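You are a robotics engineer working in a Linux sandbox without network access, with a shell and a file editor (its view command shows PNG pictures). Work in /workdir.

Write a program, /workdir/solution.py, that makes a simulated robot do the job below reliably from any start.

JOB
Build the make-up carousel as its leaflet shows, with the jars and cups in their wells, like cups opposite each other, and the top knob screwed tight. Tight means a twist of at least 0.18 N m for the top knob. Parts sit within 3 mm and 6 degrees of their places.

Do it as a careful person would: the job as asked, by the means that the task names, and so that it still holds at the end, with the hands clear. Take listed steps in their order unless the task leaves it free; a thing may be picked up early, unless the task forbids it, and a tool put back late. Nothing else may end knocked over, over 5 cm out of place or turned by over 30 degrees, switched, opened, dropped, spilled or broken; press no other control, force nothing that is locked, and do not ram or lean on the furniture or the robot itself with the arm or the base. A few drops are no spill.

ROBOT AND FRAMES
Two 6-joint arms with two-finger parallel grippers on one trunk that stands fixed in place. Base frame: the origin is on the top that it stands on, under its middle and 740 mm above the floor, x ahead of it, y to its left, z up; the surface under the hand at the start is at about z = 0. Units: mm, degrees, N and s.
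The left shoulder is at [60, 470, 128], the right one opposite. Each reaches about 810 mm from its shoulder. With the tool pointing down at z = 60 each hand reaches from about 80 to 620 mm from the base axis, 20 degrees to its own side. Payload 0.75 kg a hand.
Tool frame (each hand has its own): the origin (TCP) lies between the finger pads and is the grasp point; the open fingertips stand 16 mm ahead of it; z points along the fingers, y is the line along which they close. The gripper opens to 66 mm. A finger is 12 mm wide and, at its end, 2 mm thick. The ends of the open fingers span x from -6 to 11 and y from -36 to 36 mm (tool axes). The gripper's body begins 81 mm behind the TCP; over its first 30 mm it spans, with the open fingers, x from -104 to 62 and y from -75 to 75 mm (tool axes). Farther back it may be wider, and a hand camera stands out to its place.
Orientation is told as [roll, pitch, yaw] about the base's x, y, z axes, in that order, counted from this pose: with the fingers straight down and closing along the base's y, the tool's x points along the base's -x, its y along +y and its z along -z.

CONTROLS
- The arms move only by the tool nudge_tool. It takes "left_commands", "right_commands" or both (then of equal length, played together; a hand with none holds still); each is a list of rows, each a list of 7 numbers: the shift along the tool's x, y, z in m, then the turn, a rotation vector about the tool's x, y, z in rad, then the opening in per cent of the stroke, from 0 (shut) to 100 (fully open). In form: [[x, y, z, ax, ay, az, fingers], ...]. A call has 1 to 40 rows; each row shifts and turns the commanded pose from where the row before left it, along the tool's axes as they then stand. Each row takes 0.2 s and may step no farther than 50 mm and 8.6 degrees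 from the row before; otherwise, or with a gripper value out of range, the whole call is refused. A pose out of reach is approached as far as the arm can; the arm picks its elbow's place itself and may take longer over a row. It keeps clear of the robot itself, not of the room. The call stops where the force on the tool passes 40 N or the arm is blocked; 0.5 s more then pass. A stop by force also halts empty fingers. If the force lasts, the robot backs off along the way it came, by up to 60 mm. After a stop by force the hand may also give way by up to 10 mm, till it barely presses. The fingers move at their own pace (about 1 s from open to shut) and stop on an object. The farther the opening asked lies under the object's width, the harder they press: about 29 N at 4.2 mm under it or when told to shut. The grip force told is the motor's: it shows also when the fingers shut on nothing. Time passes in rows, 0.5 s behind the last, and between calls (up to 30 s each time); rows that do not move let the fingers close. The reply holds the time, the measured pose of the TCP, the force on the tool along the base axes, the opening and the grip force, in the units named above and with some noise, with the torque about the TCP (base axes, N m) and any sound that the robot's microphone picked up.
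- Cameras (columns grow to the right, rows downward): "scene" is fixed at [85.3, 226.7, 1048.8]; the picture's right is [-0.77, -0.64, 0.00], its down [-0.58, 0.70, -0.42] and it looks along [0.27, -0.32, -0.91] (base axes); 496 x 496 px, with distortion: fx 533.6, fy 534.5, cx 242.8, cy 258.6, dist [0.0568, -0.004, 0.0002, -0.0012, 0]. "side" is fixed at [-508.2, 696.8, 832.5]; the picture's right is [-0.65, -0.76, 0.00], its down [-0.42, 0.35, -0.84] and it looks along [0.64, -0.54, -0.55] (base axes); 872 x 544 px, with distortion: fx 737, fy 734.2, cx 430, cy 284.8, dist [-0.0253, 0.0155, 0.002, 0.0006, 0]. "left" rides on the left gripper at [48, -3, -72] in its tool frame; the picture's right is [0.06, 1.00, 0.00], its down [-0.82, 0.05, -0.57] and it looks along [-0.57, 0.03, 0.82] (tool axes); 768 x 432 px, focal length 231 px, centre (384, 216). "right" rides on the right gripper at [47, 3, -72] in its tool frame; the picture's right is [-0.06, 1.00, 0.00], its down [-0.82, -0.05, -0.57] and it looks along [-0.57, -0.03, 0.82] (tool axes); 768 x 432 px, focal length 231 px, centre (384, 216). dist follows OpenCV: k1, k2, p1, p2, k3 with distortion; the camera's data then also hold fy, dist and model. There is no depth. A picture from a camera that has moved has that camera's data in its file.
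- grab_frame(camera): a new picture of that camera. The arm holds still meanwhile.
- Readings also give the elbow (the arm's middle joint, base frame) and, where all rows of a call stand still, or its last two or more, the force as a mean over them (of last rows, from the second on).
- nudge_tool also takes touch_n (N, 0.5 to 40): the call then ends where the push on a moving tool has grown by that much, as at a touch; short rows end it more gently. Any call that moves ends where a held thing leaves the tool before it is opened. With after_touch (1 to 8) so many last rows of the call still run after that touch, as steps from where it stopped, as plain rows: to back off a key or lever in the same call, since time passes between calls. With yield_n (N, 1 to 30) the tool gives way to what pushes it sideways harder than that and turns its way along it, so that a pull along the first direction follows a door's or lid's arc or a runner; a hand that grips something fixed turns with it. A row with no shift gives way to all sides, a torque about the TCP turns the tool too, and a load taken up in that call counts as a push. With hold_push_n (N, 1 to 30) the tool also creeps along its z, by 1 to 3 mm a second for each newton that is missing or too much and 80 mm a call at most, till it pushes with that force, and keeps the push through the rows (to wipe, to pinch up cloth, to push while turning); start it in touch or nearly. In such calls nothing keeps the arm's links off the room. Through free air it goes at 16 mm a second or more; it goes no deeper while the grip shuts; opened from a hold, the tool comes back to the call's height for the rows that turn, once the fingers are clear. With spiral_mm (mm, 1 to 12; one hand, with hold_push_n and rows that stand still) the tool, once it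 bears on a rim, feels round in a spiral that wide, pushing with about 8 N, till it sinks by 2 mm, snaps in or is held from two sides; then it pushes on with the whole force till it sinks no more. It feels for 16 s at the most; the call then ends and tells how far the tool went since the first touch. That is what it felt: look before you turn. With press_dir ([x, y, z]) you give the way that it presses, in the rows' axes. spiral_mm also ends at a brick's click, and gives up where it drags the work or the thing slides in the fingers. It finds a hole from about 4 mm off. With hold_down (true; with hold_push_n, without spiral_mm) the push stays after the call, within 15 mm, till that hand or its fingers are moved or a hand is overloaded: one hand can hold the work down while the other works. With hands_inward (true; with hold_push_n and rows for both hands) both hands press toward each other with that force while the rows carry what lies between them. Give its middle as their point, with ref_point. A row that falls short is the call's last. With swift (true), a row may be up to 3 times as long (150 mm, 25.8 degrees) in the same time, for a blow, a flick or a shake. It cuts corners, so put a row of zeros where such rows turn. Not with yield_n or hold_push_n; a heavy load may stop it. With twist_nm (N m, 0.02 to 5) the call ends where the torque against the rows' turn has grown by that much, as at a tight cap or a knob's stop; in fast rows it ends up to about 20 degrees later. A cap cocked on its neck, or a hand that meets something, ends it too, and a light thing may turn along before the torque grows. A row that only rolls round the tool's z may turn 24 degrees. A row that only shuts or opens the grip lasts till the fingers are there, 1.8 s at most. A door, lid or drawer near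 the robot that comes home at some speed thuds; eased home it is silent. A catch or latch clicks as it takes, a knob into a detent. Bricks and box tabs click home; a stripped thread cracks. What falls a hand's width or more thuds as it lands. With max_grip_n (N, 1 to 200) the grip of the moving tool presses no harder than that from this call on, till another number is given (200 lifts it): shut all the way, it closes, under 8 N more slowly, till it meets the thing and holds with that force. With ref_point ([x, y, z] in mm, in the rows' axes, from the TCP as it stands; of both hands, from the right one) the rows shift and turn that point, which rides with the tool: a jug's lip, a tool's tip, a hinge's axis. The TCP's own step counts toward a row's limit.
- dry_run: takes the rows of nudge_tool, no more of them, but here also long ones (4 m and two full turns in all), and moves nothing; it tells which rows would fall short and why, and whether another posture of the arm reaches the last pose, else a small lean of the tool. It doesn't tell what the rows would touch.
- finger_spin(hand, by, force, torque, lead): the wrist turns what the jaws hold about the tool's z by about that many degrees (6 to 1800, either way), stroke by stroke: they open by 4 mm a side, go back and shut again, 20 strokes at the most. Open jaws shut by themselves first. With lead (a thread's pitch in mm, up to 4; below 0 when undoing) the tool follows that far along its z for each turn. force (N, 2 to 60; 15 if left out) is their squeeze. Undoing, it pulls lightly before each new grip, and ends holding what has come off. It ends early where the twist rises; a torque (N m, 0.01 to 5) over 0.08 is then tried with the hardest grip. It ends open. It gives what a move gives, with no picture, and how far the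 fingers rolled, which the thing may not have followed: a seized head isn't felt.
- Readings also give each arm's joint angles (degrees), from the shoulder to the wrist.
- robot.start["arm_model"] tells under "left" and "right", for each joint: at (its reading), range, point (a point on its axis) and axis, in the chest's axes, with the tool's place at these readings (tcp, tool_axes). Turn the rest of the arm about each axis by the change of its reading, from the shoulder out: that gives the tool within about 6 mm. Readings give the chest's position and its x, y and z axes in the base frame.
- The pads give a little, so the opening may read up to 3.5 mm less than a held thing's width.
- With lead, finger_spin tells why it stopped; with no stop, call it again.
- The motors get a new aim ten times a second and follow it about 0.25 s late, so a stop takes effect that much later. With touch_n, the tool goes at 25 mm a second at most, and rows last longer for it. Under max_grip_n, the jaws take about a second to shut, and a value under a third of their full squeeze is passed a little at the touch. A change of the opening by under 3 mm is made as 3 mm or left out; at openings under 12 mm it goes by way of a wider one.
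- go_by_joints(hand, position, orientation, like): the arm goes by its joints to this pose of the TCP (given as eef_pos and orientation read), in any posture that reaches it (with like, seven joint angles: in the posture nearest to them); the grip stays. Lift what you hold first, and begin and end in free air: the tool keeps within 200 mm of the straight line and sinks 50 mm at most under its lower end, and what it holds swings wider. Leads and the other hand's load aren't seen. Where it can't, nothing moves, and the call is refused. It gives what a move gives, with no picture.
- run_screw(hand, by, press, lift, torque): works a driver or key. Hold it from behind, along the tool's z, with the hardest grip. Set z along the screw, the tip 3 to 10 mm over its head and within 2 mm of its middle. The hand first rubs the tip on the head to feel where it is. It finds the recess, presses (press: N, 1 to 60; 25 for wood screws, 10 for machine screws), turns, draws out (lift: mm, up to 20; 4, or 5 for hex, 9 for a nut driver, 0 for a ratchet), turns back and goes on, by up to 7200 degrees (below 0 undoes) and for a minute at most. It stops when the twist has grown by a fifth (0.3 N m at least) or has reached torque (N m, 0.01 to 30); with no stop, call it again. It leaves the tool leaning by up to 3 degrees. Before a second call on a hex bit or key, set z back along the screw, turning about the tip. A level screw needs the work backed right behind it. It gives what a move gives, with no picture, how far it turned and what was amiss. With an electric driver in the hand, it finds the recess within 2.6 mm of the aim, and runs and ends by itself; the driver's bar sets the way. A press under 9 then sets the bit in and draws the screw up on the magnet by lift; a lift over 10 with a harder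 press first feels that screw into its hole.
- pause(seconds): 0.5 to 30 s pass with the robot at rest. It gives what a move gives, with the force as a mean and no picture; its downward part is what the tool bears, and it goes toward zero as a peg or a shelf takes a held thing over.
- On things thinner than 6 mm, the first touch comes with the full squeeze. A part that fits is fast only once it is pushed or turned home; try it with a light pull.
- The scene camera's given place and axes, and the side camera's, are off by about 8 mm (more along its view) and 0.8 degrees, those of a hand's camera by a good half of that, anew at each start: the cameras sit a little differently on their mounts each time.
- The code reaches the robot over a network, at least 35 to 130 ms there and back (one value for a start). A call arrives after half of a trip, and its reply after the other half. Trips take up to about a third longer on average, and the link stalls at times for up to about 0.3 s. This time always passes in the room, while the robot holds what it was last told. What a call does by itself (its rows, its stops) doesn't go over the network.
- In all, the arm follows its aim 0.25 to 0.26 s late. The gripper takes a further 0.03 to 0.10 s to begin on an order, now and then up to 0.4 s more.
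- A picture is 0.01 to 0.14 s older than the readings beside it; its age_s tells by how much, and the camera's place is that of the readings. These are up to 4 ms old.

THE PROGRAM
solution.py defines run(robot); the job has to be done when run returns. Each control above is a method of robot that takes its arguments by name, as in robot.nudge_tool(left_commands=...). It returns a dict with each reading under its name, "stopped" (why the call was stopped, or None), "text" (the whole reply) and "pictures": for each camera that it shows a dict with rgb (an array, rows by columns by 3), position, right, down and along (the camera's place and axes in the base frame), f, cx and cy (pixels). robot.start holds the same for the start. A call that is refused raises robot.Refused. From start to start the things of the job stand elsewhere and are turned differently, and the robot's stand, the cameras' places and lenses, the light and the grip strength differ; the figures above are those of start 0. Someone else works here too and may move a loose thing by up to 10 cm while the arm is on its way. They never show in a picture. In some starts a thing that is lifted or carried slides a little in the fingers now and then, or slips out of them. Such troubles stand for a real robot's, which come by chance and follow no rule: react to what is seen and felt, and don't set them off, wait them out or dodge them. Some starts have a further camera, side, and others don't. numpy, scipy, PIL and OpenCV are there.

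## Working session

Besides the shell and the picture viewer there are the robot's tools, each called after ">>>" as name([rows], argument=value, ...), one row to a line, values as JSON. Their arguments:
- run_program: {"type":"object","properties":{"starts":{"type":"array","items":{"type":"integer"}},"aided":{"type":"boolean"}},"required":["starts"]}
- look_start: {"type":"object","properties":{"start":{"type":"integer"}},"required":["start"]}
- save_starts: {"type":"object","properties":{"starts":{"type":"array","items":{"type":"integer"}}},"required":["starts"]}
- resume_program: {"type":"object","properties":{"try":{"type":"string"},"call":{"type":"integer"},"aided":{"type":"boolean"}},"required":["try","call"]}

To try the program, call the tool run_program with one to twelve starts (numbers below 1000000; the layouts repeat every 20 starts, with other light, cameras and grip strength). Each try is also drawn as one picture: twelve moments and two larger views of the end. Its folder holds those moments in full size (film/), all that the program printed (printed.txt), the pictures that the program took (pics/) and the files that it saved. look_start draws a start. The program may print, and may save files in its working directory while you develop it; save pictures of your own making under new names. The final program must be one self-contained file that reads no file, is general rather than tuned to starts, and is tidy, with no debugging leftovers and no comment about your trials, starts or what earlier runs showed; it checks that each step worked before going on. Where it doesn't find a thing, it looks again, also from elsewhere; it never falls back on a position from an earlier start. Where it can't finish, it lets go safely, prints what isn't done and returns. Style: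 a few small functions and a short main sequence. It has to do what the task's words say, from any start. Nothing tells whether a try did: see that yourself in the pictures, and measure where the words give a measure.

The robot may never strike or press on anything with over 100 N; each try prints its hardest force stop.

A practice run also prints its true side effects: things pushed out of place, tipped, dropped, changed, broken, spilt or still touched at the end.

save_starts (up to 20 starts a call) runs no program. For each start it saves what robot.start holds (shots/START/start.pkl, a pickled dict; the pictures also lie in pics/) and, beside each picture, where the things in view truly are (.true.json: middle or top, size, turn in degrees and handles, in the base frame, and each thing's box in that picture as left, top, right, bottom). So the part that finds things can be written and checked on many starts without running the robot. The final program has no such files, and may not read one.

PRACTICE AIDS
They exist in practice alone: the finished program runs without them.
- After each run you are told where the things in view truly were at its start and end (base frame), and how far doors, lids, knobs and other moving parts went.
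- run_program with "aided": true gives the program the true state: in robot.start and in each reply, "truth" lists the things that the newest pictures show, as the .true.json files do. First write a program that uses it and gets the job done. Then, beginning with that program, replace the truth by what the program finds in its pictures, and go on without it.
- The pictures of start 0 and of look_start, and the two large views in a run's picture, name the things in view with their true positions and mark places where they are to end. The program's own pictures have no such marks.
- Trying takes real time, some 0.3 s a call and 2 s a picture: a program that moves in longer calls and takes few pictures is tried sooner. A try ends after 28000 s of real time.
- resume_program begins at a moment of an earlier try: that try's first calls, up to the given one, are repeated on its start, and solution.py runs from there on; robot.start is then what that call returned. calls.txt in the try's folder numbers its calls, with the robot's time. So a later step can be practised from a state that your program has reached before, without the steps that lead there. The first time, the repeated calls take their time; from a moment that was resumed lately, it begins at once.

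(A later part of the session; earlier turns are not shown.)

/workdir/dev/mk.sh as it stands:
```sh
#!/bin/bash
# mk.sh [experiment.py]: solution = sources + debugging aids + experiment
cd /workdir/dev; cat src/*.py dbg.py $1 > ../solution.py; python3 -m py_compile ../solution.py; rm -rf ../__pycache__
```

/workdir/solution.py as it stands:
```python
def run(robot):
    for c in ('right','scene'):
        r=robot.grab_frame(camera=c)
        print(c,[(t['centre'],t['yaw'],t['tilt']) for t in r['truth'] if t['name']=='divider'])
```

```bash
cd /workdir/dev; cat src/h_handle.py src/i_job.py; cat dbg.py
```

```text
# ---------------------------------------------------------------- handling a part

APPROACH = 45       # the height from which the hand comes down on a part


def gape(part, grasp):
    return np.clip(54, part.span(grasp) + 14, part.span(grasp) + 24)


def takes(bench, thing, leans):
    """The ways to take hold of the thing: score, arm and grasp (the tool's pose in the thing's frame)."""
    obstacles, ways = bench.obstacles(thing), []
    for arm, grasp in itertools.product(bench.arms, thing.part.grasps(leans)):
        cost = tilt(grasp @ DOWN) / 10 + norm(thing.pose[:3, 3] - arm.pivots[0]) / 500
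        grasps, opening = [spin(turn) @ grasp for turn in thing.part.spins], gape(thing.part, grasp)
        ways.append(best((ease(arm, [thing.pose @ grasp, raised(thing.pose @ grasp, APPROACH)], opening, obstacles) - cost, arm, grasp)
                         for grasp in grasps))
    return sorted(filter(None, ways), key=lambda way: -way[0])


def transfer(ways, part, paths, obstacles):
    """The best plan to take a part in one of the ways and bring it along one of the paths (lists of its poses):
    score, arm, grasp, the path's number and the part's turn about its own axis."""
    plan = None
    for score, arm, grasp in ways:
        if plan is None or plan[0] < score - 1:
            plan = best([plan] + [(score + ease(arm, [pose @ spin(turn) @ grasp for pose in path], part.span(grasp) + 6, obstacles),
                                   arm, grasp, number, turn) for number, path in enumerate(paths) for turn in part.turns])
    return plan


def sight(view, thing):
    """Measures anew where a thing rests; tells whether the view shows it there."""
    level = tilt(thing.pose) < 1 and not isinstance(thing.part, Disc)
    spread = [4, 4, .2 if thing.part is DIVIDER and level else 1.5] + ([.5, .5, 4] if level else [4, 4, 4])
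    fit = best_fit([view], thing.part, thing.pose, spread)
    if fit.support > (.35 if thing.part.tint is GREY else .5) and fit.seen > .3:        # dark parts hardly show on the mat
        thing.pose = upright(fit.pose, fit.pose[2, 3]) if level else fit.pose
        return True
    return False


def hover(bench, arm, thing, grasp):
    """Takes the open hand over the thing and looks at it; tells whether its ends are as they were thought to be."""
    arm.opening = gape(thing.part, grasp)
    bench.reach(arm, raised(thing.pose @ grasp, APPROACH))
    view = arm.look()
    if not sight(view, thing):
        raise Trouble(f'the {thing.part.name} is no longer there')
    if thing.part.mouth and view.shows_reversed(thing):
        thing.pose = thing.pose @ thing.part.resting((0, 180, 0))
        return False
    return True


def pick(bench, arm, thing, grasp):
    """From over the thing, comes down on it, watching it, shuts the fingers on it and lifts it."""
    part = thing.part
    arm.move(raised(thing.pose @ grasp, 25), 20)
    arm.settle(raised(thing.pose @ grasp, 14), 1.2)
    if not sight(arm.look(), thing):
        raise Trouble(f'the {part.name} is no longer there')
    arm.move(thing.pose @ grasp, 5)
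    arm.grip(0, part.squeeze)
    if not arm.grips(part.span(grasp)):
        raise Trouble(f'the fingers did not get the {part.name}')
    arm.hold(thing, grasp)
    bench.loose.remove(thing)
    arm.move(raised(arm.pose, 25), 8)


def sight_held(arm):
    """Measures how the part sits in the fingers, in which it may have slid or pivoted. Gives the view, less what it hides."""
    view, pad, gripped = arm.look(), arm.pose @ frame(PAD), frame(-PAD) @ arm.held
    slips = itertools.product((0, 4, 8, 12), (0, -12, 12, -24, 24) if arm.part is DIVIDER else [0])
    poses = [raised(pad @ frame(turn=(0, pivot, 0)) @ gripped, -slide) for slide, pivot in slips]
    fits = [best_fit([view], arm.part, pose, [2, 2, 2, 3, 3, 3], [np.r_[3 * pad[:3, 0], 0, 0, 0]]) for pose in poses]
    fit = max(fits, key=lambda fit: fit.support - .018 * norm(gap(fit.pose @ inv(gripped), pad)))
    if not arm.grips():
        raise Trouble(f'the {arm.part.name} has slipped')
    if fit.support > .5:
        arm.held = inv(arm.pose) @ fit.pose
    view.cover(carried(arm.pose @ arm.held, arm.part.surface()))
    return view


def release(arm, rise):
    """Lets go and lifts the hand. Gives the thing as it was left."""
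    thing = Thing(arm.part, arm.pose @ arm.held)
    arm.grip(arm.width + 9)
    arm.hold(None)
    arm.move(raised(arm.pose, rise), 15)
    return thing


def set_down(bench, arm, goal):
    """Puts what the arm holds on the table."""
    bench.reach(arm, raised(goal, 12) @ inv(arm.held))
    sight_held(arm)
    arm.move(raised(goal, 5) @ inv(arm.held), 4)
    arm.press = arm.part.weight
    arm.move(raised(goal, -1.5) @ inv(arm.held), 3)
    arm.press = 0
    thing = release(arm, APPROACH + 10)
    thing.pose = frame((*(thing.pose - goal)[:2, 3], 0)) @ goal
    bench.loose.append(thing)
    if not sight(arm.look(), thing):
        raise Trouble(f'the {thing.part.name} does not rest where it was put')


def open_places(bench, part, but):
    """A few roomy places, well apart, to put the part down on; those midway between the arms come first."""
    places, space = bench.spots(part, part.radius + 25, but)
    chosen, midway = [], (abs(places[:, :2] - [335, 0]) < [50, 6]).all(1)
    for place in places[np.argsort(norm(places - [340, 0, 0], axis=1) / 8 - np.minimum(space, part.radius + 60) - 40 * midway)]:
        if len(chosen) < 8 and all(norm(place - other) > 60 for other in chosen):
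            chosen.append(place)
    return [frame(place) for place in chosen]


def onto_table(bench, thing, ways):
    """The best arm, grasp and goal to put the thing on an open place, or None: upright if a hand can do that, if possible
    where both hands reach it; else on its side, if possible so that it can be stood up from there."""
    def hands(goal, leans):
        return len({arm for score, arm, _ in takes(bench, Thing(part, goal), leans) if score > -10})

    part, places = thing.part, open_places(bench, thing.part, thing)
    standing = [place @ spin(yaw) for place in places for yaw in range(0, part.turns[1], 45)]
    lying = [place @ part.resting((0, 90, 0), yaw) for place in places for yaw in range(0, 360, 45) if tilt(thing.pose) > 30]
    shared, handy = (goal for goal in standing if hands(goal, part.leans) == 2), (goal for goal in lying if hands(goal, (-45, 45)))
    for goals in map(list, (shared, standing, handy, lying)):
        if plan := transfer(ways, part, [[goal, raised(goal, APPROACH)] for goal in goals], bench.obstacles(thing)):
            _, arm, grasp, number, turn = plan
            return arm, grasp, goals[number] @ spin(turn)


def rearrange(bench, thing):
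    """Moves a thing that cannot be built in from where it is; if no hand can get at it, one of its neighbours instead."""
    def distance(other):
        return -1 if other is thing else norm(other.surface() - thing.middle(), axis=1).min()

    for other in sorted(bench.loose, key=distance):
        if distance(other) < 100 and (plan := onto_table(bench, other, takes(bench, other, range(-150, 151, 15)))):
            arm, grasp, goal = plan
            if hover(bench, arm, other, grasp):
                pick(bench, arm, other, grasp)
                set_down(bench, arm, goal)
            return
    raise Trouble(f'no hand can get at the {thing.part.name}')


# ---------------------------------------------------------------- the steps of the leaflet

SITE = (160, 3)         # where both arms reach all round the carousel
PRESS = 3               # a part is aimed this much under its seat
TIGHT = 2.2             # degrees by which the wrist trails its command at a twist of 0.3 N m


def heights(*values):
    return [frame((0, 0, value)) for value in values]


def around(radius, first, count):
    return [spin(first + 360 / count * i) @ frame((radius, 0, 4)) for i in range(count)]


def descent(entry, end=-PRESS):
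    """The way onto the post or into a well that begins this high over the seat."""
    return heights(entry + 5, max(entry - 11, end), end)


# A divider goes in outer end first; the ring slides the last of its way, as the post meets the hand; the knob gets a first turn.
SLOTTING = [frame((0, 0, up), (0, pitch, 0)) for up, pitch in ((29, 14), (17, 14), (11, 9), (4, 3), (-PRESS, 0))]
STROKE = [spin(0), spin(-85), spin(-170)]
# The parts in their order, their seats on the uppermost disc so far, and the way into a seat.
LEAFLET = [(RING, heights(14), descent(152, 64)),
           (LARGE, heights(24), descent(142, 0)),
           (DIVIDER, around(49.7, 0, 4), SLOTTING),
           (JAR, around(56, 45, 4), descent(5.4)),
           (SLEEVE, heights(62), descent(80)),
           (SMALL, heights(78), descent(64)),
           (TALL, around(43, 45, 2), descent(6.3)),
           (LOW, around(43, 135, 2), descent(6.3)),
           (COLLAR, heights(42), descent(22)),
           (KNOB, heights(58), heights(11) + [raised(turn, -PRESS) for turn in STROKE])]


def loose_one(bench, part):
    """The nearest such part; after failures, one of the others."""
    things = sorted((thing for thing in bench.loose if thing.part is part), key=lambda thing: norm(thing.pose[:2, 3] - SITE))
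    if not things:
        raise Trouble(f'no {part.name} is to be seen')
    return things[bench.failures // 2 % len(things)]


def haul(foot, places, arm, grasp):
    """The foot's pose on the first of the places to which the arm can bring it."""
    q = arm.solve(foot.pose @ grasp)
    least = q[1] if arm.torques(q, FOOT.weight)[1] > STRENGTH else BACKMOST
    swing = bearing(foot.pose[:3, 0]) - bearing(foot.pose[:3, 3] - arm.pivots[0])
    for place, turn in itertools.product(places, (0, 40, -40, 80, -80)):
        goal = frame(place, (0, 0, swing + turn + bearing(place - arm.pivots[0])))
        if (posture := arm.solve(goal @ grasp)) is not None and posture[1] >= least:
            return goal
    return foot.pose


def stand_foot(bench):
    """Takes the foot as near as an arm can to a place with room for the whole carousel; once it is there, books it."""
    bench.loose, bench.built = bench.loose + bench.built[:1], []
    foot = loose_one(bench, FOOT)
    bench.site = min(bench.spots(FOOT, LARGE.radius + 5, foot)[0], key=lambda place: norm(place[:2] - SITE))
    if norm(bench.site - foot.pose[:3, 3]) < 15:
        bench.built.append(Thing(FOOT, upright(foot.pose, bench.site[2])))
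        return bench.loose.remove(foot)
    places = sorted(bench.spots(FOOT, FOOT.radius + 10, foot)[0], key=lambda place: norm(place - bench.site))[:150]
    plans = [(score, arm, grasp, haul(foot, places, arm, grasp)) for score, arm, grasp in takes(bench, foot, (0, 12, 24))]
    plan = best((score - norm(goal[:3, 3] - bench.site) / 4, arm, grasp, goal) for score, arm, grasp, goal in plans)
    if plan is None:
        raise Trouble('no hand can get at the foot')
    _, arm, grasp, goal = plan
    hover(bench, arm, foot, grasp)
    pick(bench, arm, foot, grasp)
    set_down(bench, arm, goal)


def turning(bench, thing, grasp, turns):
    """The best arm and grasp to take a built thing through these turns, after their score."""
    obstacles, opening = bench.obstacles(thing), thing.part.width + 12
    tools = [[thing.pose @ turn @ spin(start) @ grasp for turn in turns] for start in range(0, 360, 10)]
    plan = best((ease(arm, way + [raised(way[-1], APPROACH)], opening, obstacles), arm, inv(thing.pose) @ way[0])
                for arm in bench.arms for way in tools)
    if plan is None:
        raise Trouble(f'no hand can turn the {thing.part.name}')
    return plan


def turn_tier(bench, angle):
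    tier = bench.base
    _, arm, grasp = turning(bench, tier, *tier.part.grasps([0]), [spin(0), spin(angle / 2), spin(angle)])
    arm.opening = tier.part.width + 14
    bench.reach(arm, raised(tier.pose @ grasp, 100))
    if not bench.sight_base(arm.look()):
        raise Trouble('the carousel is no longer there')
    arm.move(raised(tier.pose @ grasp, 25), 20)
    arm.settle(raised(tier.pose @ grasp, 15), 1)
    arm.move(tier.pose @ grasp, 5)
    arm.grip(0)
    bench.shift(tier.pose @ spin(angle), bench.upper())
    arm.move(tier.pose @ grasp)
    arm.grip(tier.part.width + 12)
    arm.move(raised(arm.pose, 100), 15)
    if not bench.sight_base(arm.look()):
        raise Trouble('the tier did not turn as meant')


def plan_seating(bench, thing, seats, way):
    """The best plan to bring the thing into one of the seats; the large tier is turned if that brings a seat to hand."""
    ways, base, plans = takes(bench, thing, thing.part.leans), bench.base.pose, []
    for angle in (0, 45, -45, 90, -90) if ways and thing.part in (DIVIDER, JAR) else [0]:
        bench.shift(base @ spin(angle), bench.upper())
        plan = transfer(ways, thing.part, [[bench.base.pose @ seat @ step for step in way] for seat in seats], bench.obstacles(thing))
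        bench.shift(base, bench.upper())
        plans.append(plan and (plan[0] - 4 * (angle != 0), angle, *plan[1:]))
        if plan and plan[0] > ways[0][0] - 5:
            break
    return best(plans)


def insert(bench, arm, seat, way, turn):
    """Takes the held part along the way into its seat; where it is held up, it is lifted and tried a little aside."""
    def tool(step):
        return bench.base.pose @ seat @ step @ spin(turn) @ inv(arm.held)

    def lower(steps):
        for step in steps:
            arm.move(tool(step), 3 if norm(gap(tool(step), arm.pose)[:3]) < 25 else 7)
            if gap(arm.pose, tool(step))[2] > 7:
                break
        return gap(arm.pose, tool(steps[-1]))[2] < PRESS + min(way[0][2, 3] / 3.4, 9)

    bench.reach(arm, tool(frame((6 * (arm.part is DIVIDER), 0, 7)) @ way[0]))       # a divider comes down well off the hub
    for aside in (0, 0), (0, 0), (1.5, 0), (-1.5, 0), (0, 1.5), (0, -1.5):
        if not bench.sight_base(sight_held(arm)) and not isinstance(arm.part, Disc):
            raise Trouble('the carousel is no longer there')
        steps = [frame((*aside, 0)) @ step for step in way]
        arm.settle(tool(steps[0]), .5)
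        if lower(steps[1:]):
            return
        arm.move(raised(tool(steps[0]), 7), 6)
    raise Trouble(f'the {arm.part.name} does not go into its place')


def book(bench, thing, seats):
    """Books the thing as built in if it is in one of the seats; tells whether it is."""
    for seat in seats:
        miss = gap(thing.pose, bench.base.pose @ seat)
        if norm(miss[:2]) < 3 and miss[2] + tilt(thing.pose) / 3.5 < 3:
            bench.built.append(Thing(thing.part, upright(thing.pose, thing.pose[2, 3] - miss[2])))
            return True
    return False


def check_seat(bench, arm, part, seat):
    """Looks from several sides whether the part is in its seat, and books it as built in or as loose."""
    views, spread = [arm.look()], [2, 2, 1.5, 3, 3, 4]
    if not isinstance(part, Disc):
        bench.sight_base(views[0])
    goal = bench.base.pose @ seat
    for turn in 35, -70:
        arm.move(raised(nudged(arm.pose, turn * YAW), max(0, 170 - arm.pose[2, 3])))
        views.append(arm.look())
        fit = best_fit(views, part, goal, spread)
        if fit.support > SURE and book(bench, Thing(part, fit.pose), [seat]):
            return
    perches = [goal @ frame((0, 0, up), (0, pitch, 0)) for up in range(0, 21, 5) for pitch in range(-30, 31, 10)]
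    fit = likeliest([best_fit(views, part, perch, spread) for perch in perches], goal)
    if fit.support < .5:
        raise Trouble(f'the {part.name} is not in its place')
    bench.loose.append(Thing(part, fit.pose))


def build_in(bench, part, seats, way):
    """Fetches one such part and puts it into a free one of the seats, or does what has to come before that."""
    def off_axis(thing):
        return norm(thing.surface()[:, :2] - bench.base.pose[:2, 3], axis=1).min()

    seats = [seat for seat in seats if all(norm((bench.base.pose @ seat - thing.pose)[:3, 3]) > 6 for thing in bench.built)]
    thing = loose_one(bench, part)
    if book(bench, thing, seats):
        return bench.loose.remove(thing)
    for other in bench.loose:
        if part is LARGE and other is not thing and off_axis(other) < part.radius + 2:
            return rearrange(bench, other)
    plan = plan_seating(bench, thing, seats, way)
    if plan is None or plan[0] < -25:
        return rearrange(bench, thing)
    _, angle, arm, grasp, number, turn = plan
    if angle:
        turn_tier(bench, angle)
    if isinstance(part, Disc) and off_axis(thing) > 30:
        bench.reach(arm, bench.base.pose @ seats[number] @ way[0] @ spin(turn) @ grasp)
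        if not bench.sight_base(arm.look()):
            raise Trouble('the carousel is no longer there')
    if hover(bench, arm, thing, grasp):
        pick(bench, arm, thing, grasp)
        insert(bench, arm, seats[number], way, turn)
        release(arm, max(55, (way[0] - way[-1])[2, 3] + 10))
        check_seat(bench, arm, part, seats[number])


def advance(bench, count):
    """Works on till the build has that many parts. A foot that has been pushed aside is brought back while it is light."""
    for _ in range(12):
        if not bench.built or len(bench.built) < 3 and norm(bench.built[0].pose[:3, 3] - bench.site) > 25:
            stand_foot(bench)
        else:
            build_in(bench, *next(step for step in LEAFLET if lacks(bench.built, step[0])))
        if len(bench.built) >= count:
            return
    raise Trouble('the build does not get on')


def stroke(arm, tool, press):
    """Grips the knob, turns it clockwise while bearing down so that the foot stays, and lets go.
    Gives the most by which the wrist trailed, a measure of the twist."""
    arm.settle(tool, 1)
    arm.synchronise(arm.aim)
    arm.grip(0)
    if not arm.grips(KNOB.width):
        raise Trouble('the fingers did not get the top knob')
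    q, arm.press = arm.q, press
    roll = np.eye(6)[5] * -np.sign(arm.chain(q)[1][5, 5])
    command, turned, end, most = arm.slack(q)[0], 0, 165, 0
    while turned < end and most < TIGHT:
        angles = turned + (np.array([5, 10, 15]) if most < .8 else np.array([4]))
        arm.play([command + roll * angle for angle in (*angles, angles[-1], angles[-1])])
        turned = angles[-1]
        most = max(most, turned + (command - arm.q) @ roll)
        if most > 1.2:
            end = min(end, turned + 60)
    arm.press = 0
    arm.play([arm.slack(np.where(roll, arm.q, q))[0]] * 3)
    arm.grip(KNOB.width + 10)
    return most


def sight_knob(bench, arm):
    """Measures the knob's pose anew; the carousel, which each stroke drags a little, goes with it."""
    *others, knob = bench.built
    before = knob.pose
    if not sight(arm.look(), knob):
        raise Trouble('the top knob is not on the post')
    bench.shift(frame((*(knob.pose - before)[:2, 3], 0)) @ bench.base.pose, others)
    return knob.pose


def tighten(bench):
    """Screws the knob down stroke by stroke, till it sits on the collar and bears the twist."""
    knob, hard = bench.built[-1], 0
    _, arm, grasp = turning(bench, knob, pointing((0, 0, 20), 0), STROKE)
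    arm.opening = KNOB.width + 10
    bench.reach(arm, raised(knob.pose @ grasp, APPROACH))
    bench.sight_base(arm.look())
    for _ in range(24):
        lag = stroke(arm, sight_knob(bench, arm) @ grasp, 7 + 2 * hard)
        hard += lag > 1.2
        if lag >= TIGHT or hard > 2:
            break
    arm.move(raised(arm.pose, APPROACH), 15)
    if lag < .8 * TIGHT or (sight_knob(bench, arm) - bench.base.pose)[2, 3] > 53.5:
        raise Trouble('the top knob is not tight')


# ---------------------------------------------------------------- the job

def let_go(bench):
    """Puts down whatever is held, and takes both hands clear."""
    for arm in bench.arms:
        arm.press = 0
        arm.synchronise()
        if arm.part and arm.grips():
            plan = onto_table(bench, Thing(arm.part, arm.source), [(0, arm, inv(arm.held))])
            set_down(bench, arm, plan[2] if plan else arm.source)
        if arm.opening == 0:
            arm.grip(arm.width + 12)
            arm.hold(None)
    for arm in sorted(bench.arms, key=lambda arm: abs(arm.pose[1, 3])):
        bench.park(arm)


def persist(bench, step, *details):
    """Does a step; when it fails, clears the hands, looks the table over and tries it another way."""
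    for bench.failures in range(8):
        try:
            if bench.failures or len(bench.loose + bench.built) < COUNT:
                let_go(bench)
                survey(bench, np.roll([0, 45, -45], bench.failures // 2))
            step(bench, *details)
            for arm in bench.arms:
                arm.shunned.clear()
            return
        except Trouble as trouble:
            print(f'Trouble: {trouble}.')
            for arm in bench.arms:
                arm.shunned.append(arm.pose)
    raise Trouble


def run(robot):
    bench = Bench(robot)
    try:
        for count in range(COUNT):
            persist(bench, advance, count + 1)
        persist(bench, tighten)
        print('The carousel is built and its knob is tight.')
    except Trouble:
        print('Not done:', *(f'{part.name},' for part in PARTS if lacks(bench.built, part)), 'tightening the knob.')
    for _ in range(3):
        with contextlib.suppress(Trouble):
            return let_go(bench)

import pickle, json, time, traceback
np.set_printoptions(suppress=True,precision=1,linewidth=200)
TWIST=[0]; LOG=[]; TAG=['']; CALLS=[0]; CHECK=[]; NOTES=[]; CLOCK=[0]; FITS=[]; ALL=[]
def fmt(x):
    if isinstance(x,(float,np.floating)): return '%.2f'%x
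    if isinstance(x,np.ndarray): return '['+' '.join('%.1f'%v for v in x.ravel())+']'
    return str(x)
def say(*a): print(*map(fmt,a),flush=True)
def note(*a): NOTES.append('%d#%d '%(CLOCK[0],CALLS[0])+' '.join(map(fmt,a))); say('!!',NOTES[-1])
class Counted:
    def __init__(s,robot): s.robot=robot; s.start=robot.start; s.Refused=robot.Refused
    def __getattr__(s,n):
        def call(**k):
            CALLS[0]+=1; r=getattr(s.robot,n)(**k); CLOCK[0]=r.get('time',CLOCK[0])
            for l in r.get('text','').split('\n'):
                if any(w in l.lower() for w in ('sound','thud','click','crack')): note('heard',TAG[0],l[:90])
            return r
        return call
def snap(self):
    r=self.robot.grab_frame(camera=self.side); pic=r['pictures'][self.side]
    LOG.append(dict(kind='pic',side=self.side,tag=TAG[0],pic={k:v for k,v in pic.items() if k!='rgb'},call=CALLS[0],q=self.q,width=self.width,errors=self.errors.copy(),white=self.white.copy(),part=self.part and self.part.name,held=self.held,time=self.reply['time'],truth=r.get('truth'),fits=[]))
    v=View(self,pic); v.entry=LOG[-1]; return v
Arm.look=snap
def truth(start,name):
    out={}
    for c in ['scene','side','left','right']:
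        try: d=json.load(open(f'/workdir/shots/{start%20}/pics/000_{c}.true.json'))
        except Exception: continue
        for t in d['things']:
            if t['name']==name: out[tuple(t['centre'])]=t
    return list(out.values())
class Fake:
    def __init__(s,start): s.start=start
    def go_by_joints(s,**k): return s.start
    class Refused(Exception): pass
def wrap(name,owner=None):
    def deco(g):
        f=getattr(owner,name) if owner else globals()[name]
        h=lambda *a,**k: g(f,*a,**k)
        setattr(owner,name,h) if owner else globals().__setitem__(name,h)
    return deco
@wrap('play',Arm)
def _(f,self,commands,**k):
    q0=self.q
    try: f(self,commands,**k)
    finally: TWIST[0]=max(TWIST[0],abs(self.reply[self.side+'_ft_torque'][2])) if TAG[0]=='stroke' else 0; LOG.append(dict(kind='move',side=self.side,tag=TAG[0],call=CALLS[0],q0=q0,commands=np.array(commands),q=self.q,time=self.reply['time'],part=self.part and self.part.name,width=self.width,force=self.reply[self.side+'_contact_force']))
@wrap('__init__',Fit)
def _(f,self,views,part,guess,*a,**k):
    f(self,views,part,guess,*a,**k); self.guess=guess; FITS[:]=[self]
@wrap('best_fit')
def _(f,views,part,guess,*a,**k):
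    r=f(views,part,guess,*a,**k); r.guess=guess; FITS[:]=[r]; ALL.append(r); del ALL[:-40]; return r
@wrap('likeliest')
def _(f,fits,guess):
    r=f(fits,guess); r.guess=guess; FITS[:]=[r]; return r
def told(what):
    r=FITS[0]; say('  ',what,'#%d'%getattr(r.view,'entry',{}).get('call',0),gap(r.pose,r.guess),r.support,r.seen)
    if hasattr(r.view,'entry'): r.view.entry['fits'].append(dict(what=what,part=r.part.name,guess=r.guess,pose=r.pose,support=r.support,seen=r.seen))
@wrap('sight')
def _(f,*a): r=f(*a); told('sight'); return r
@wrap('sight_base',Bench)
def _(f,*a): r=f(*a); told('base'); return r
@wrap('sight_held')
def _(f,arm):
    g=arm.pose@arm.held; ALL.clear(); r=f(arm); T=arm.pose@arm.held; FITS[:]=[min(ALL,key=lambda x:(abs(x.pose-T).sum().round(3),-x.support)) if abs(T-g).sum()>1e-6 else max(ALL,key=lambda x:x.support)]; FITS[0].guess=g; told('held %.1f'%arm.width); d=gap(FITS[0].pose,FITS[0].guess)
    if norm(d[:3])>2.5 or norm(d[3:])>5 or FITS[0].support<.5: note('held',arm.part.name,d,FITS[0].support)
    return r
@wrap('check_seat')
def _(f,*a):
    n=len(a[0].built)
    try: f(*a)
    finally: told('seated')
    if len(a[0].built)==n: note('misplaced',a[2].name,gap(FITS[0].pose,FITS[0].guess))
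@wrap('settle',Arm)
def _(f,arm,goal,within):
    n=CALLS[0]; f(arm,goal,within); say('   settle',CALLS[0]-n,gap(arm.pose,goal)[:3])
@wrap('move',Arm)
def _(f,arm,goal,pace=30):
    f(arm,goal,pace)
    if pace<8 and pace!=6: say('   move',gap(arm.pose,goal)[:3],np.array(arm.reply[arm.side+'_contact_force']))
@wrap('grip',Arm)
def _(f,arm,opening,*a):
    f(arm,opening,*a)
    if not opening: say('   grip',arm.width,arm.reply[arm.side+'_grasp_force'])
@wrap('hover')
def _(f,bench,arm,thing,grasp):
    TAG[0]='pick '+thing.part.name; t=thing.pose@grasp; say(' pick',thing.part.name,arm.side,thing.pose[:3,3],'tilt',tilt(thing.pose),'lean',tilt(grasp@DOWN),'yaw',bearing(-t[:,0]),'t',CLOCK[0]); r=f(bench,arm,thing,grasp)
    if not r: note('reversed',thing.part.name,tilt(thing.pose))
    return r
@wrap('pick')
def _(f,bench,arm,thing,grasp):
    f(bench,arm,thing,grasp); TAG[0]='carry '+thing.part.name
@wrap('insert')
def _(f,bench,arm,seat,way,turn):
    part=arm.part; TAG[0]='insert '+part.name; t=bench.base.pose@seat@spin(turn)@inv(arm.held); say(' insert',(bench.base.pose@seat)[:3,3],'yaw',bearing(-t[:,0])); n=len(LOG)
    try: f(bench,arm,seat,way,turn)
    finally:
        n=sum(e['kind']=='pic' for e in LOG[n:])
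        if n>1: note(part.name,'x%d'%n)
    TAG[0]='placed '+part.name
@wrap('plan_seating')
def _(f,bench,thing,*a):
    t=time.process_time(); r=f(bench,thing,*a); say(' plan',thing.part.name,r and r[0],r and r[1],'cpu',time.process_time()-t); return r
@wrap('turn_tier')
def _(f,bench,angle): TAG[0]='turn'; say(' turn',angle); f(bench,angle)
@wrap('rearrange')
def _(f,bench,thing): note('rearrange',thing.part.name,thing.pose[:3,3],tilt(thing.pose)); f(bench,thing)
@wrap('set_down')
def _(f,bench,arm,goal): TAG[0]='set down'; say(' set down',goal[:3,3]); return f(bench,arm,goal)
@wrap('stroke')
def _(f,*a): TAG[0]='stroke'; r=f(*a); say(' stroke',r,a[1][2,3],'ft',TWIST[0]); TWIST[0]=0; return r
@wrap('calibrate')
def _(f,arms,S):
    r=f(arms,S); say('calibrated',len(S),r[1])
    for e in LOG:
        if e['kind']=='pic': e['errors']=arms[e['side']=='right'].errors
    return r
@wrap('survey')
def _(f,bench,yaws):
    TAG[0]='survey'; n=len(LOG); f(bench,yaws); n=sum(e['kind']=='pic' for e in LOG[n:])
    say('survey',n,'pictures',*bench.mat,*['%s(%d,%d,%.0f%s)'%(t.part.name.split()[-1 if t.part in(KNOB,SLEEVE,FOOT,RING,JAR) else 0][:3],*t.pose[:3,3],'/%d'%tilt(t.pose) if tilt(t.pose)>1 else '') for t in bench.loose])
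    if len(bench.loose+bench.built)<19 or n not in (14,26): note('survey',n,'lacks',*[p.name for p in PARTS if p.count>sum(t.part is p for t in bench.loose+bench.built)])
@wrap('__init__',Trouble)
def _(f,self,*a):
    f(self,*a)
    if a: note(TAG[0]+':',a[0][:110])
def state(b): return dict(call=CALLS[0],site=b.site,mat=b.mat,fixtures=b.fixtures,loose=[(t.part.name,t.pose) for t in b.loose],built=[(t.part.name,t.pose) for t in b.built],arms=[{k:np.copy(getattr(a,k)) for k in ('errors','bias','white','opening')} for a in b.arms])
NAMED={p.name:p for p in PARTS}
def restore(b,S):
    b.site=S.get('site'); b.mat,b.fixtures=S['mat'],S['fixtures']; b.loose,b.built=([Thing(NAMED[n],p) for n,p in S[k]] for k in ('loose','built'))
    for a,d in zip(b.arms,S['arms']): a.__dict__.update(d)
RESUME=None
@wrap('persist')
def _(f,bench,step,*a):
    CHECK.append(state(bench))
    if RESUME and len(CHECK)<=RESUME[1]: return
    if RESUME and len(CHECK)==RESUME[1]+1:
        restore(bench,RESUME[0]['check'][RESUME[1]]); CALLS[0]=RESUME[0]['check'][RESUME[1]]['call']; CHECK[:]=RESUME[0]['check'][:RESUME[1]+1]
        for arm in bench.arms: arm.robot=RESUME[2]; arm.read(RESUME[2].start); arm.synchronise()
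    say('STEP',len(CHECK)-1,'call',CALLS[0],'t',CLOCK[0]); return f(bench,step,*a)
def resume(run_name,step):
    global RESUME
    RESUME=[pickle.load(open(f'/workdir/runs/{run_name}/log.pkl','rb')),step]
@wrap('run')
def _(f,robot):
    robot=Counted(robot); start=robot.start
    if RESUME: RESUME.append(robot); start=RESUME[0]['start']; robot=Fake(start)
    try: f(robot)
    except Exception: traceback.print_exc(limit=-6,file=__import__('sys').stdout)
    finally:
        pickle.dump(dict(per=14,start=start,log=LOG,check=CHECK,notes=NOTES),open('log.pkl','wb'))
        print('\n'*3+'.'*1200+'\nSUMMARY t',CLOCK[0],'cpu',round(time.process_time()),'steps',len(CHECK)); print('\n'.join(NOTES)[-1500:])
@wrap('accept',Bench)
def _(f,bench,fit): FITS[:]=[fit]; return f(bench,fit)
```

```bash
cd /workdir/dev; ./mk.sh; cat t40.py; cat dry.py; cat e31.py; ls ../runs | tail -40
```

```text
"""offline surveys: t40.py run... ; reruns locate on every survey of the run"""
import sys,off
from off import *
G=off.__dict__; G['say']=lambda *a:None
def surveys(D):
    n=D.get('per',12); n0=n+12
    E=[e for e in D['log'] if e['kind']=='pic']; out=[]; cur=[]
    for e in E:
        if e['tag']=='survey' and (not cur or e['call']-cur[-1]['call']<16): cur.append(e)
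        else:
            if cur: out.append(cur)
            cur=[e] if e['tag']=='survey' else []
    if cur: out.append(cur)
    res=[out[0][:n0]]; out[0]=out[0][n0:]
    return res+[s[i:i+n] for s in out for i in range(0,len(s),n)]
def short(t): return '%s(%d,%d,%.0f%s)'%(t.part.name.split()[-1 if t.part in(KNOB,SLEEVE,FOOT,RING,JAR) else 0][:3],*t.pose[:3,3],'/%d'%tilt(t.pose) if tilt(t.pose)>1 else '')
def setup(run,k,n=24):
    D=load(run); A=arms_of(D['start']); S=surveys(D)[k][:n]
    white={e['side']:e['white'] for e in D['log'] if e['kind']=='pic'}
    V=[view_of(A,dict(e,white=white[e['side']])) for e in S]
    c=[c for c in D['check'] if c['call']<=S[0]['call']][-1]; mat=[c['mat'] for c in D['check'] if c['mat'] is not None]
    b=Bench(Fake(D['start'])); b.arms=list(A.values()); b.mat=find_mat(V) if k==0 or not mat else mat[0]; b.fixtures=fixtures(b.mat); b.built=[Thing(NAMED[n],p) for n,p in c['built']]
    return D,V,b
if __name__=='__main__':
  for a in sys.argv[1:]:
    run,ks=a.split(':')
    for k in map(int,ks.split(',')):
        D,V,b=setup(run,k,99); t=time.time()
        if b.built: p=b.base.pose; b.seek_base(V); print('  base',gap(b.base.pose,p),round(time.time()-t))
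        F=locate(V,b.mat,b.fixtures,b.built); print(run,k,len(V),*b.mat,round(time.time()-t),'s',len(F),*map(short,F[len(b.built):]),flush=True)
"""kinematic dry run of the whole job with the things of a real survey"""
import sys,os,off
from off import *
G=off.__dict__
class Sure:
    def __init__(s,views,part,guess,*a): s.view,s.part,s.pose,s.guess,s.support,s.seen=views[0],part,guess,guess,1,1; FITS[:]=[s]
G['Fit']=Sure; G['best_fit']=lambda v,p,g,*a: Sure(v,p,g)
View.shows_reversed=lambda v,t: False
Arm.grips=lambda a,p=None: True
B=[None]; WORST={}
def fake_survey(bench,yaws):
    B[0]=bench; D=pickle.load(open(f'/workdir/dev/lay/{N}.pkl','rb')); bench.mat=D['mat']; bench.fixtures=fixtures(bench.mat)
    if not bench.built and not bench.loose: bench.loose=[Thing(NAMED[n],p) for n,p in D['loose']]
G['survey']=fake_survey
def fake_stroke(arm,tool,press):
    arm.move(tool); k=B[0].built[-1]; k.pose=raised(k.pose,-3); return 2.3*((k.pose-B[0].base.pose)[2,3]<53)
G['stroke']=fake_stroke
_grip=Arm.grip
def grip(a,o,*k):
    _grip(a,o,*k)
Arm.grip=grip
_put=Kinematic.put
def put(s,k,T):
    _put(s,k,T); b=B[0]
    if b:
        a=b.arms[k=='right']; tool=a.chain(s.q[k]+(s.q[k]-a.slack(s.q[k])[0]))[0]
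        near=[t for t in b.loose+b.built if norm((t.pose@frame((0,0,t.part.grip))-tool)[:3,3])<30 and not a.part]
        c=clearance(tool,a.part.width if a.part else a.opening,b.obstacles(near[0] if near else None))
        if c<WORST.get(TAG[0],(2,))[0] and norm(tool[:2,3]-SITE)>25: WORST[TAG[0]]=(round(c,1),tool[:3,3].round())
Kinematic.put=put
G['told']=lambda w:None
_say=say
G['say']=lambda *a: _say(*a) if a[0].strip() in VERB else None
VERB=sys.argv[1].split(',')
os.chdir('/tmp')
for N in map(int,sys.argv[2:]):
    LOG.clear(); NOTES.clear(); CHECK.clear(); WORST.clear(); B[0]=None; r=Kinematic(N); t=time.time(); print('== layout',N)
    import io,contextlib
    o=io.StringIO()
    with contextlib.redirect_stdout(o): G['run'](r)
    print(o.getvalue().replace('.'*1200,'').replace('\n\n','')); print('dry',round(time.time()-t),'s',WORST)
# practice only: things are let fall on purpose, to exercise the recovery
RNG=[None]; LEFT=[None]; DROPPED={}; P_DROP=.33
@wrap('pick')
def _(f,bench,arm,thing,grasp):
    if RNG[0] is None: RNG[0]=np.random.default_rng(int(abs(arm.zero).sum()*1000+abs(arm.mount).sum()*1e4)+SEED)
    key=len(CHECK); LEFT[0]=None
    f(bench,arm,thing,grasp)
    if key not in DROPPED: DROPPED[key]=1; LEFT[0]=1+int(RNG[0].exponential(11)) if RNG[0].random()<P_DROP else None
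SEED=1
@wrap('play',Arm)
def _(f,self,commands,**k):
    if self.part and LEFT[0] is not None and self.opening==0:
        if LEFT[0]<len(commands):
            n=LEFT[0]; LEFT[0]=None; f(self,commands[:n+1],**k); note('DROP',self.part.name,(self.pose@self.held)[:3,3])
            self.opening=self.width+8; f(self,[commands[n]]*4); self.hold(None); self.synchronise(); raise Trouble('dropped')
        LEFT[0]-=len(commands)
    f(self,commands,**k)
026_start11
026_start12
026_start14
026_start15
026_start17
026_start19
026_start22
026_start27
026_start33
026_start4
026_start8
027_start33
028_start14
028_start17
028_start33
028_start4
029_start10
029_start8
030_start10
030_start8
031_start17
031_start33
031_start4
031_start46
032_start100
032_start101
032_start102
032_start103
032_start104
032_start105
032_start106
032_start107
032_start108
032_start109
032_start110
032_start111
033_start108
034_start104
035_start101
036_start101
```

```bash
cd /workdir/dev; (timeout 560 python3 t40.py 032_start100:0 032_start101:0 032_start102:0,1 032_start103:0 032_start104:0 032_start105:0 > /tmp/a.txt 2>&1 &) ; timeout 560 python3 t40.py 032_start106:0 032_start107:0,1 032_start108:0 032_start109:0 032_start110:0 032_start111:0 > /tmp/b.txt 2>&1; sleep 5; cat /tmp/a.txt /tmp/b.txt; for s in 100 101 102 103 104 105 106 107 108 109 110 111; do grep -m1 '^survey' ../runs/032_start$s/printed.txt | cut -c1-400; done
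```

```text
032_start100 0 26 [ 244.5 -508.5] [523.5 328.5] 34 s 19 lar(426,134,8) sma(435,-290,8) foo(413,-120,8) div(358,-440,11) div(448,-440,11) div(403,-440,11) div(493,-441,11) rin(367,291,8) tal(286,-218,8) low(281,-81,8) jar(204,260,0) jar(361,8,8) jar(281,105,8) jar(294,36,8) kno(336,-276,8) sle(485,324,8) col(271,-26,8) tal(233,-486,6/23) low(231,-411,5/19)
032_start101 0 26 [ 244.5 -502.5] [523.5 334.5] 19 s 19 lar(423,140,8) sma(427,-299,8) foo(389,-84,8) div(364,-434,11) div(454,-433,11) div(409,-433,11) div(499,-433,11) rin(168,124,0) tal(270,-125,8) tal(251,-491,8) low(306,-389,8) low(343,-192,8) jar(279,109,8) jar(288,323,8) jar(288,44,8) jar(278,174,8) kno(275,-33,8) sle(408,324,8) col(439,259,8)
032_start102 0 26 [ 247.5 -400.5] [526.5 436.5] 55 s 19 lar(424,243,8) sma(443,-180,8) foo(413,40,8) div(504,-329,11) div(414,-330,11) div(459,-330,11) div(369,-330,11) rin(179,252,0) tal(260,-309,8) tal(374,-75,8) low(336,-180,8) low(119,-249,0) jar(279,187,8) jar(279,277,8) jar(304,-61,8) kno(290,18,8) sle(438,422,8) col(272,107,8) jar(229,389,16/91)
  base [ 0.5 -0.2  0.   0.   0.   1. ] 1
032_start102 1 14 [ 247.5 -400.5] [526.5 436.5] 6 s 19 sma(443,-180,8) tal(374,-75,8) tal(260,-309,8) low(119,-249,0) low(336,-180,8) jar(413,154,8) kno(290,18,8) sle(438,422,8) col(272,107,8)
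032_start103 0 26 [ 241.5 -406.5] [520.5 430.5] 12 s 19 lar(422,236,8) sma(415,-185,8) foo(419,53,8) div(448,-337,11) div(358,-337,11) div(403,-337,11) div(493,-337,11) rin(129,213,0) tal(272,-260,8) tal(307,-115,8) low(284,-184,8) low(140,-243,0) jar(275,30,8) jar(277,207,8) jar(278,391,8) jar(277,272,8) kno(377,-69,8) sle(416,400,8) col(268,74,8)
032_start104 0 26 [ 241.5 -403.5] [520.5 433.5] 11 s 19 lar(421,238,8) sma(435,-185,8) foo(416,30,8) div(450,-335,11) div(496,-335,11) div(359,-334,11) div(405,-335,11) rin(371,408,8) tal(309,-132,8) tal(114,-326,0) low(292,-228,8) low(274,-366,8) jar(274,17,8) jar(277,209,8) jar(282,376,8) jar(277,274,8) kno(285,-76,8) sle(476,403,8) col(268,76,8)
032_start106 0 26 [ 247.5 -403.5] [526.5 433.5] 34 s 19 lar(427,239,8) sma(441,-184,8) foo(430,35,8) div(455,-334,11) div(410,-334,11) div(500,-334,11) div(365,-334,11) rin(181,291,0) tal(291,-114,8) low(322,-190,8) low(173,-302,0) jar(282,275,8) jar(273,206,8) jar(282,145,8) jar(267,396,8) kno(273,-46,8) sle(473,403,8) col(276,93,8) tal(243,-266,6/24)
032_start107 0 26 [ 247.5 -406.5] [526.5 430.5] 27 s 19 lar(427,235,8) sma(439,-189,8) foo(419,28,8) div(498,-339,11) div(453,-339,11) div(362,-338,11) div(408,-338,11) rin(363,383,8) tal(332,-126,8) low(289,-185,8) low(167,-276,0) jar(283,206,8) jar(282,141,8) jar(205,317,0) jar(283,271,8) kno(295,-32,8) sle(426,416,8) col(283,40,8) tal(227,-338,17/90)
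  base [0.1 3.  0.  0.  0.  0.2] 1
032_start107 1 14 [ 247.5 -406.5] [526.5 430.5] 22 s 19 sma(439,-189,8) tal(331,-126,8) low(289,-185,8) low(166,-276,0) jar(205,317,0) jar(302,215,8) kno(295,-32,8) sle(427,416,8) col(283,40,8) tal(227,-338,17/90)
032_start108 0 26 [ 247.5 -448.5] [526.5 388.5] 13 s 19 lar(424,195,8) sma(443,-228,8) foo(438,-27,8) div(415,-379,11) div(505,-378,11) div(460,-378,11) div(370,-379,11) rin(348,344,8) tal(284,-120,8) tal(305,-432,8) low(302,-210,8) low(207,-378,0) jar(280,163,8) jar(210,261,0) jar(279,228,8) jar(296,86,8) kno(285,-29,8) sle(475,373,8) col(273,30,8)
032_start109 0 26 [ 250.5 -400.5] [529.5 436.5] 13 s 19 lar(428,243,8) sma(402,-189,8) foo(454,6,8) div(461,-330,11) div(371,-331,11) div(505,-330,11) div(416,-331,11) rin(133,224,0) tal(295,-111,8) tal(293,-358,8) low(291,-192,8) low(171,-296,0) jar(283,212,8) jar(278,-43,8) jar(282,277,8) jar(326,382,8) kno(285,75,8) sle(442,393,8) col(335,86,8)
032_start110 0 26 [ 241.5 -403.5] [520.5 433.5] 11 s 19 lar(420,238,8) sma(430,-203,8) foo(386,14,8) div(452,-334,11) div(363,-335,11) div(407,-334,11) div(497,-334,11) rin(124,240,0) tal(270,-239,8) tal(168,-301,0) low(287,-183,8) low(288,-339,8) jar(268,411,8) jar(276,208,8) jar(276,143,8) jar(275,273,8) kno(269,-47,8) sle(378,430,8) col(323,-130,8)
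032_start111 0 26 [ 244.5 -406.5] [523.5 430.5] 23 s 19 lar(425,236,8) sma(438,-186,8) foo(389,12,8) div(453,-336,11) div(363,-336,11) div(408,-336,11) div(498,-336,11) rin(164,334,0) tal(289,-126,8) tal(295,-364,8) low(276,-215,8) jar(275,183,8) jar(289,277,8) jar(271,372,8) jar(368,113,8) kno(272,-48,8) sle(424,421,8) col(272,74,8) low(235,-310,4/19)
survey 26 pictures [244.5 -508.5] [523.5 328.5] lar(426,134,8) sma(435,-290,8) foo(413,-120,8) div(359,-439,11) div(448,-440,11) div(403,-440,11) div(493,-441,11) rin(367,291,8) tal(286,-218,8) low(281,-81,8) jar(204,260,0) jar(361,8,8) jar(281,105,8) jar(294,36,8) kno(336,-276,8) sle(485,324,8) col(271,-26,8) tal(233,-486,6/23) low(231,-411,5/19)
survey 26 pictures [244.5 -502.5] [523.5 334.5] lar(423,140,8) sma(427,-299,8) foo(389,-84,8) div(364,-434,11) div(454,-433,11) div(409,-433,11) div(499,-433,11) rin(168,124,0) tal(270,-125,8) tal(251,-491,8) low(306,-389,8) low(343,-192,8) jar(279,109,8) jar(288,323,8) jar(288,44,8) jar(278,174,8) kno(275,-33,8) sle(408,324,8) col(439,259,8)
survey 26 pictures [247.5 -400.5] [526.5 436.5] lar(424,243,8) sma(443,-180,8) foo(413,40,8) div(504,-329,11) div(414,-330,11) div(459,-330,11) div(369,-330,11) rin(179,252,0) tal(260,-309,8) tal(374,-75,8) low(336,-180,8) low(119,-249,0) jar(279,187,8) jar(279,277,8) jar(304,-61,8) kno(290,18,8) sle(438,422,8) col(272,107,8) jar(229,389,16/91)
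survey 26 pictures [241.5 -406.5] [520.5 430.5] lar(422,236,8) sma(415,-185,8) foo(419,53,8) div(448,-337,11) div(359,-337,11) div(403,-337,11) div(493,-337,11) rin(129,213,0) tal(272,-260,8) tal(307,-115,8) low(284,-184,8) low(140,-243,0) jar(275,30,8) jar(277,207,8) jar(278,391,8) jar(277,272,8) kno(377,-69,8) sle(416,400,8) col(268,74,8)
survey 26 pictures [241.5 -403.5] [520.5 433.5] lar(421,238,8) sma(435,-185,8) foo(417,30,8) div(450,-335,11) div(496,-335,11) div(405,-335,11) div(359,-334,11) rin(371,408,8) tal(309,-132,8) tal(114,-326,0) low(292,-228,8) low(274,-366,8) jar(274,17,8) jar(277,209,8) jar(282,376,8) jar(277,274,8) kno(285,-76,8) sle(476,403,8) col(268,76,8)
survey 26 pictures [238.5 -502.5] [517.5 334.5] lar(420,137,8) sma(431,-286,8) foo(418,-94,8) div(444,-436,11) div(355,-435,11) div(400,-435,11) div(489,-436,11) rin(166,191,0) tal(282,-215,8) tal(155,-381,0) low(292,-84,8) low(261,-455,8) jar(275,108,8) jar(199,266,0) jar(275,43,8) jar(276,173,8) kno(310,-279,8) sle(469,282,8) col(266,-23,8)
survey 26 pictures [247.5 -403.5] [526.5 433.5] lar(427,239,8) sma(441,-184,8) foo(430,35,8) div(455,-334,11) div(410,-334,11) div(365,-334,11) div(500,-334,11) rin(181,291,0) tal(291,-114,8) low(322,-190,8) low(173,-302,0) jar(282,275,8) jar(273,206,8) jar(282,145,8) jar(267,396,8) kno(273,-46,8) sle(473,403,8) col(276,93,8) tal(243,-266,6/24)
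survey 26 pictures [247.5 -406.5] [526.5 430.5] lar(427,235,8) sma(439,-189,8) foo(419,28,8) div(498,-339,11) div(453,-339,11) div(363,-338,11) div(408,-338,11) rin(363,383,8) tal(332,-126,8) low(289,-185,8) low(167,-276,0) jar(283,206,8) jar(282,141,8) jar(205,317,0) jar(283,271,8) kno(295,-32,8) sle(426,416,8) col(283,40,8) tal(227,-338,17/90)
survey 26 pictures [247.5 -448.5] [526.5 388.5] lar(424,195,8) sma(443,-228,8) foo(438,-27,8) div(415,-379,11) div(505,-378,11) div(460,-378,11) div(370,-379,11) rin(348,344,8) tal(284,-120,8) tal(305,-432,8) low(302,-210,8) low(207,-378,0) jar(280,163,8) jar(210,261,0) jar(279,228,8) jar(296,86,8) kno(285,-29,8) sle(475,373,8) col(273,30,8)
survey 26 pictures [250.5 -400.5] [529.5 436.5] lar(428,243,8) sma(402,-189,8) foo(454,6,8) div(461,-330,11) div(371,-331,11) div(416,-331,11) div(505,-330,11) rin(133,224,0) tal(295,-111,8) tal(293,-358,8) low(291,-192,8) low(171,-296,0) jar(283,212,8) jar(278,-43,8) jar(282,277,8) jar(326,382,8) kno(285,75,8) sle(442,393,8) col(335,86,8)
survey 26 pictures [241.5 -403.5] [520.5 433.5] lar(420,238,8) sma(430,-203,8) foo(386,14,8) div(452,-334,11) div(363,-335,11) div(407,-334,11) div(497,-334,11) rin(124,240,0) tal(270,-239,8) tal(168,-301,0) low(287,-183,8) low(288,-339,8) jar(268,411,8) jar(276,208,8) jar(276,143,8) jar(275,273,8) kno(269,-47,8) sle(378,430,8) col(323,-130,8)
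survey 26 pictures [244.5 -406.5] [523.5 430.5] lar(425,236,8) sma(438,-186,8) foo(389,12,8) div(453,-336,11) div(408,-336,11) div(363,-336,11) div(498,-336,11) rin(164,334,0) tal(289,-126,8) tal(295,-364,8) low(276,-215,8) jar(275,183,8) jar(289,277,8) jar(271,372,8) jar(368,113,8) kno(272,-48,8) sle(424,421,8) col(272,74,8) low(235,-310,4/19)
```

```bash
cd /workdir/dev; (timeout 400 python3 dry.py '!!,set down' 1 > /tmp/a.txt 2>&1 &) ; timeout 400 python3 dry.py '!!,set down' 12 > /tmp/b.txt 2>&1; sleep 15; cat /tmp/a.txt /tmp/b.txt; ./mk.sh; cp -r src src_bak7
```

```text
== layout 1
 set down [162.0 3.0 0.0]
Traceback (most recent call last):
  File "/workdir/dev/src/i_job.py", line 75, in stand_foot
    set_down(bench, arm, goal)
    ~~~~~~~~^^^^^^^^^^^^^^^^^^
  File "<string>", line 40, in <lambda>
  File "<string>", line 110, in _
  File "/workdir/dev/src/h_handle.py", line 101, in set_down
    sight_held(arm)
    ~~~~~~~~~~^^^^^
  File "<string>", line 40, in <lambda>
  File "<string>", line 66, in _
ValueError: max() iterable argument is empty
SUMMARY t 30.499999999999943 cpu 3 steps 1
dry 2 s {}
== layout 12
 set down [162.0 3.0 0.0]
Traceback (most recent call last):
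  File "/workdir/dev/src/i_job.py", line 75, in stand_foot
    set_down(bench, arm, goal)
    ~~~~~~~~^^^^^^^^^^^^^^^^^^
  File "<string>", line 40, in <lambda>
  File "<string>", line 110, in _
  File "/workdir/dev/src/h_handle.py", line 101, in set_down
    sight_held(arm)
    ~~~~~~~~~~^^^^^
  File "<string>", line 40, in <lambda>
  File "<string>", line 66, in _
ValueError: max() iterable argument is empty
SUMMARY t 31.09999999999994 cpu 3 steps 1
dry 3 s {}
```

```bash
cd /workdir/dev; sed -i 's/guess,guess,1,1; FITS\[:\]=\[s\]/guess,guess,1,1; FITS[:]=[s]; ALL.append(s); del ALL[:-40]/' dry.py; (timeout 400 python3 dry.py '!!,set down' 1 > /tmp/a.txt 2>&1 &) ; timeout 400 python3 dry.py '!!,set down' 12 > /tmp/b.txt 2>&1; sleep 15; cat /tmp/a.txt /tmp/b.txt
```

```text
== layout 1
 set down [162.0 3.0 0.0]
!! 875#510 rearrange top knob [275.0 -34.1 8.0] 0.00
 set down [342.0 3.0 8.0]
The carousel is built and its knob is tight.
SUMMARY t 975.1000000000673 cpu 62 steps 20
875#510 rearrange top knob [275.0 -34.1 8.0] 0.00

dry 61 s {}
== layout 12
 set down [162.0 3.0 0.0]
The carousel is built and its knob is tight.
SUMMARY t 880.7000000000505 cpu 52 steps 20
dry 52 s {'insert divider': (np.float64(1.6), array([148., -52.,  62.]))}
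```

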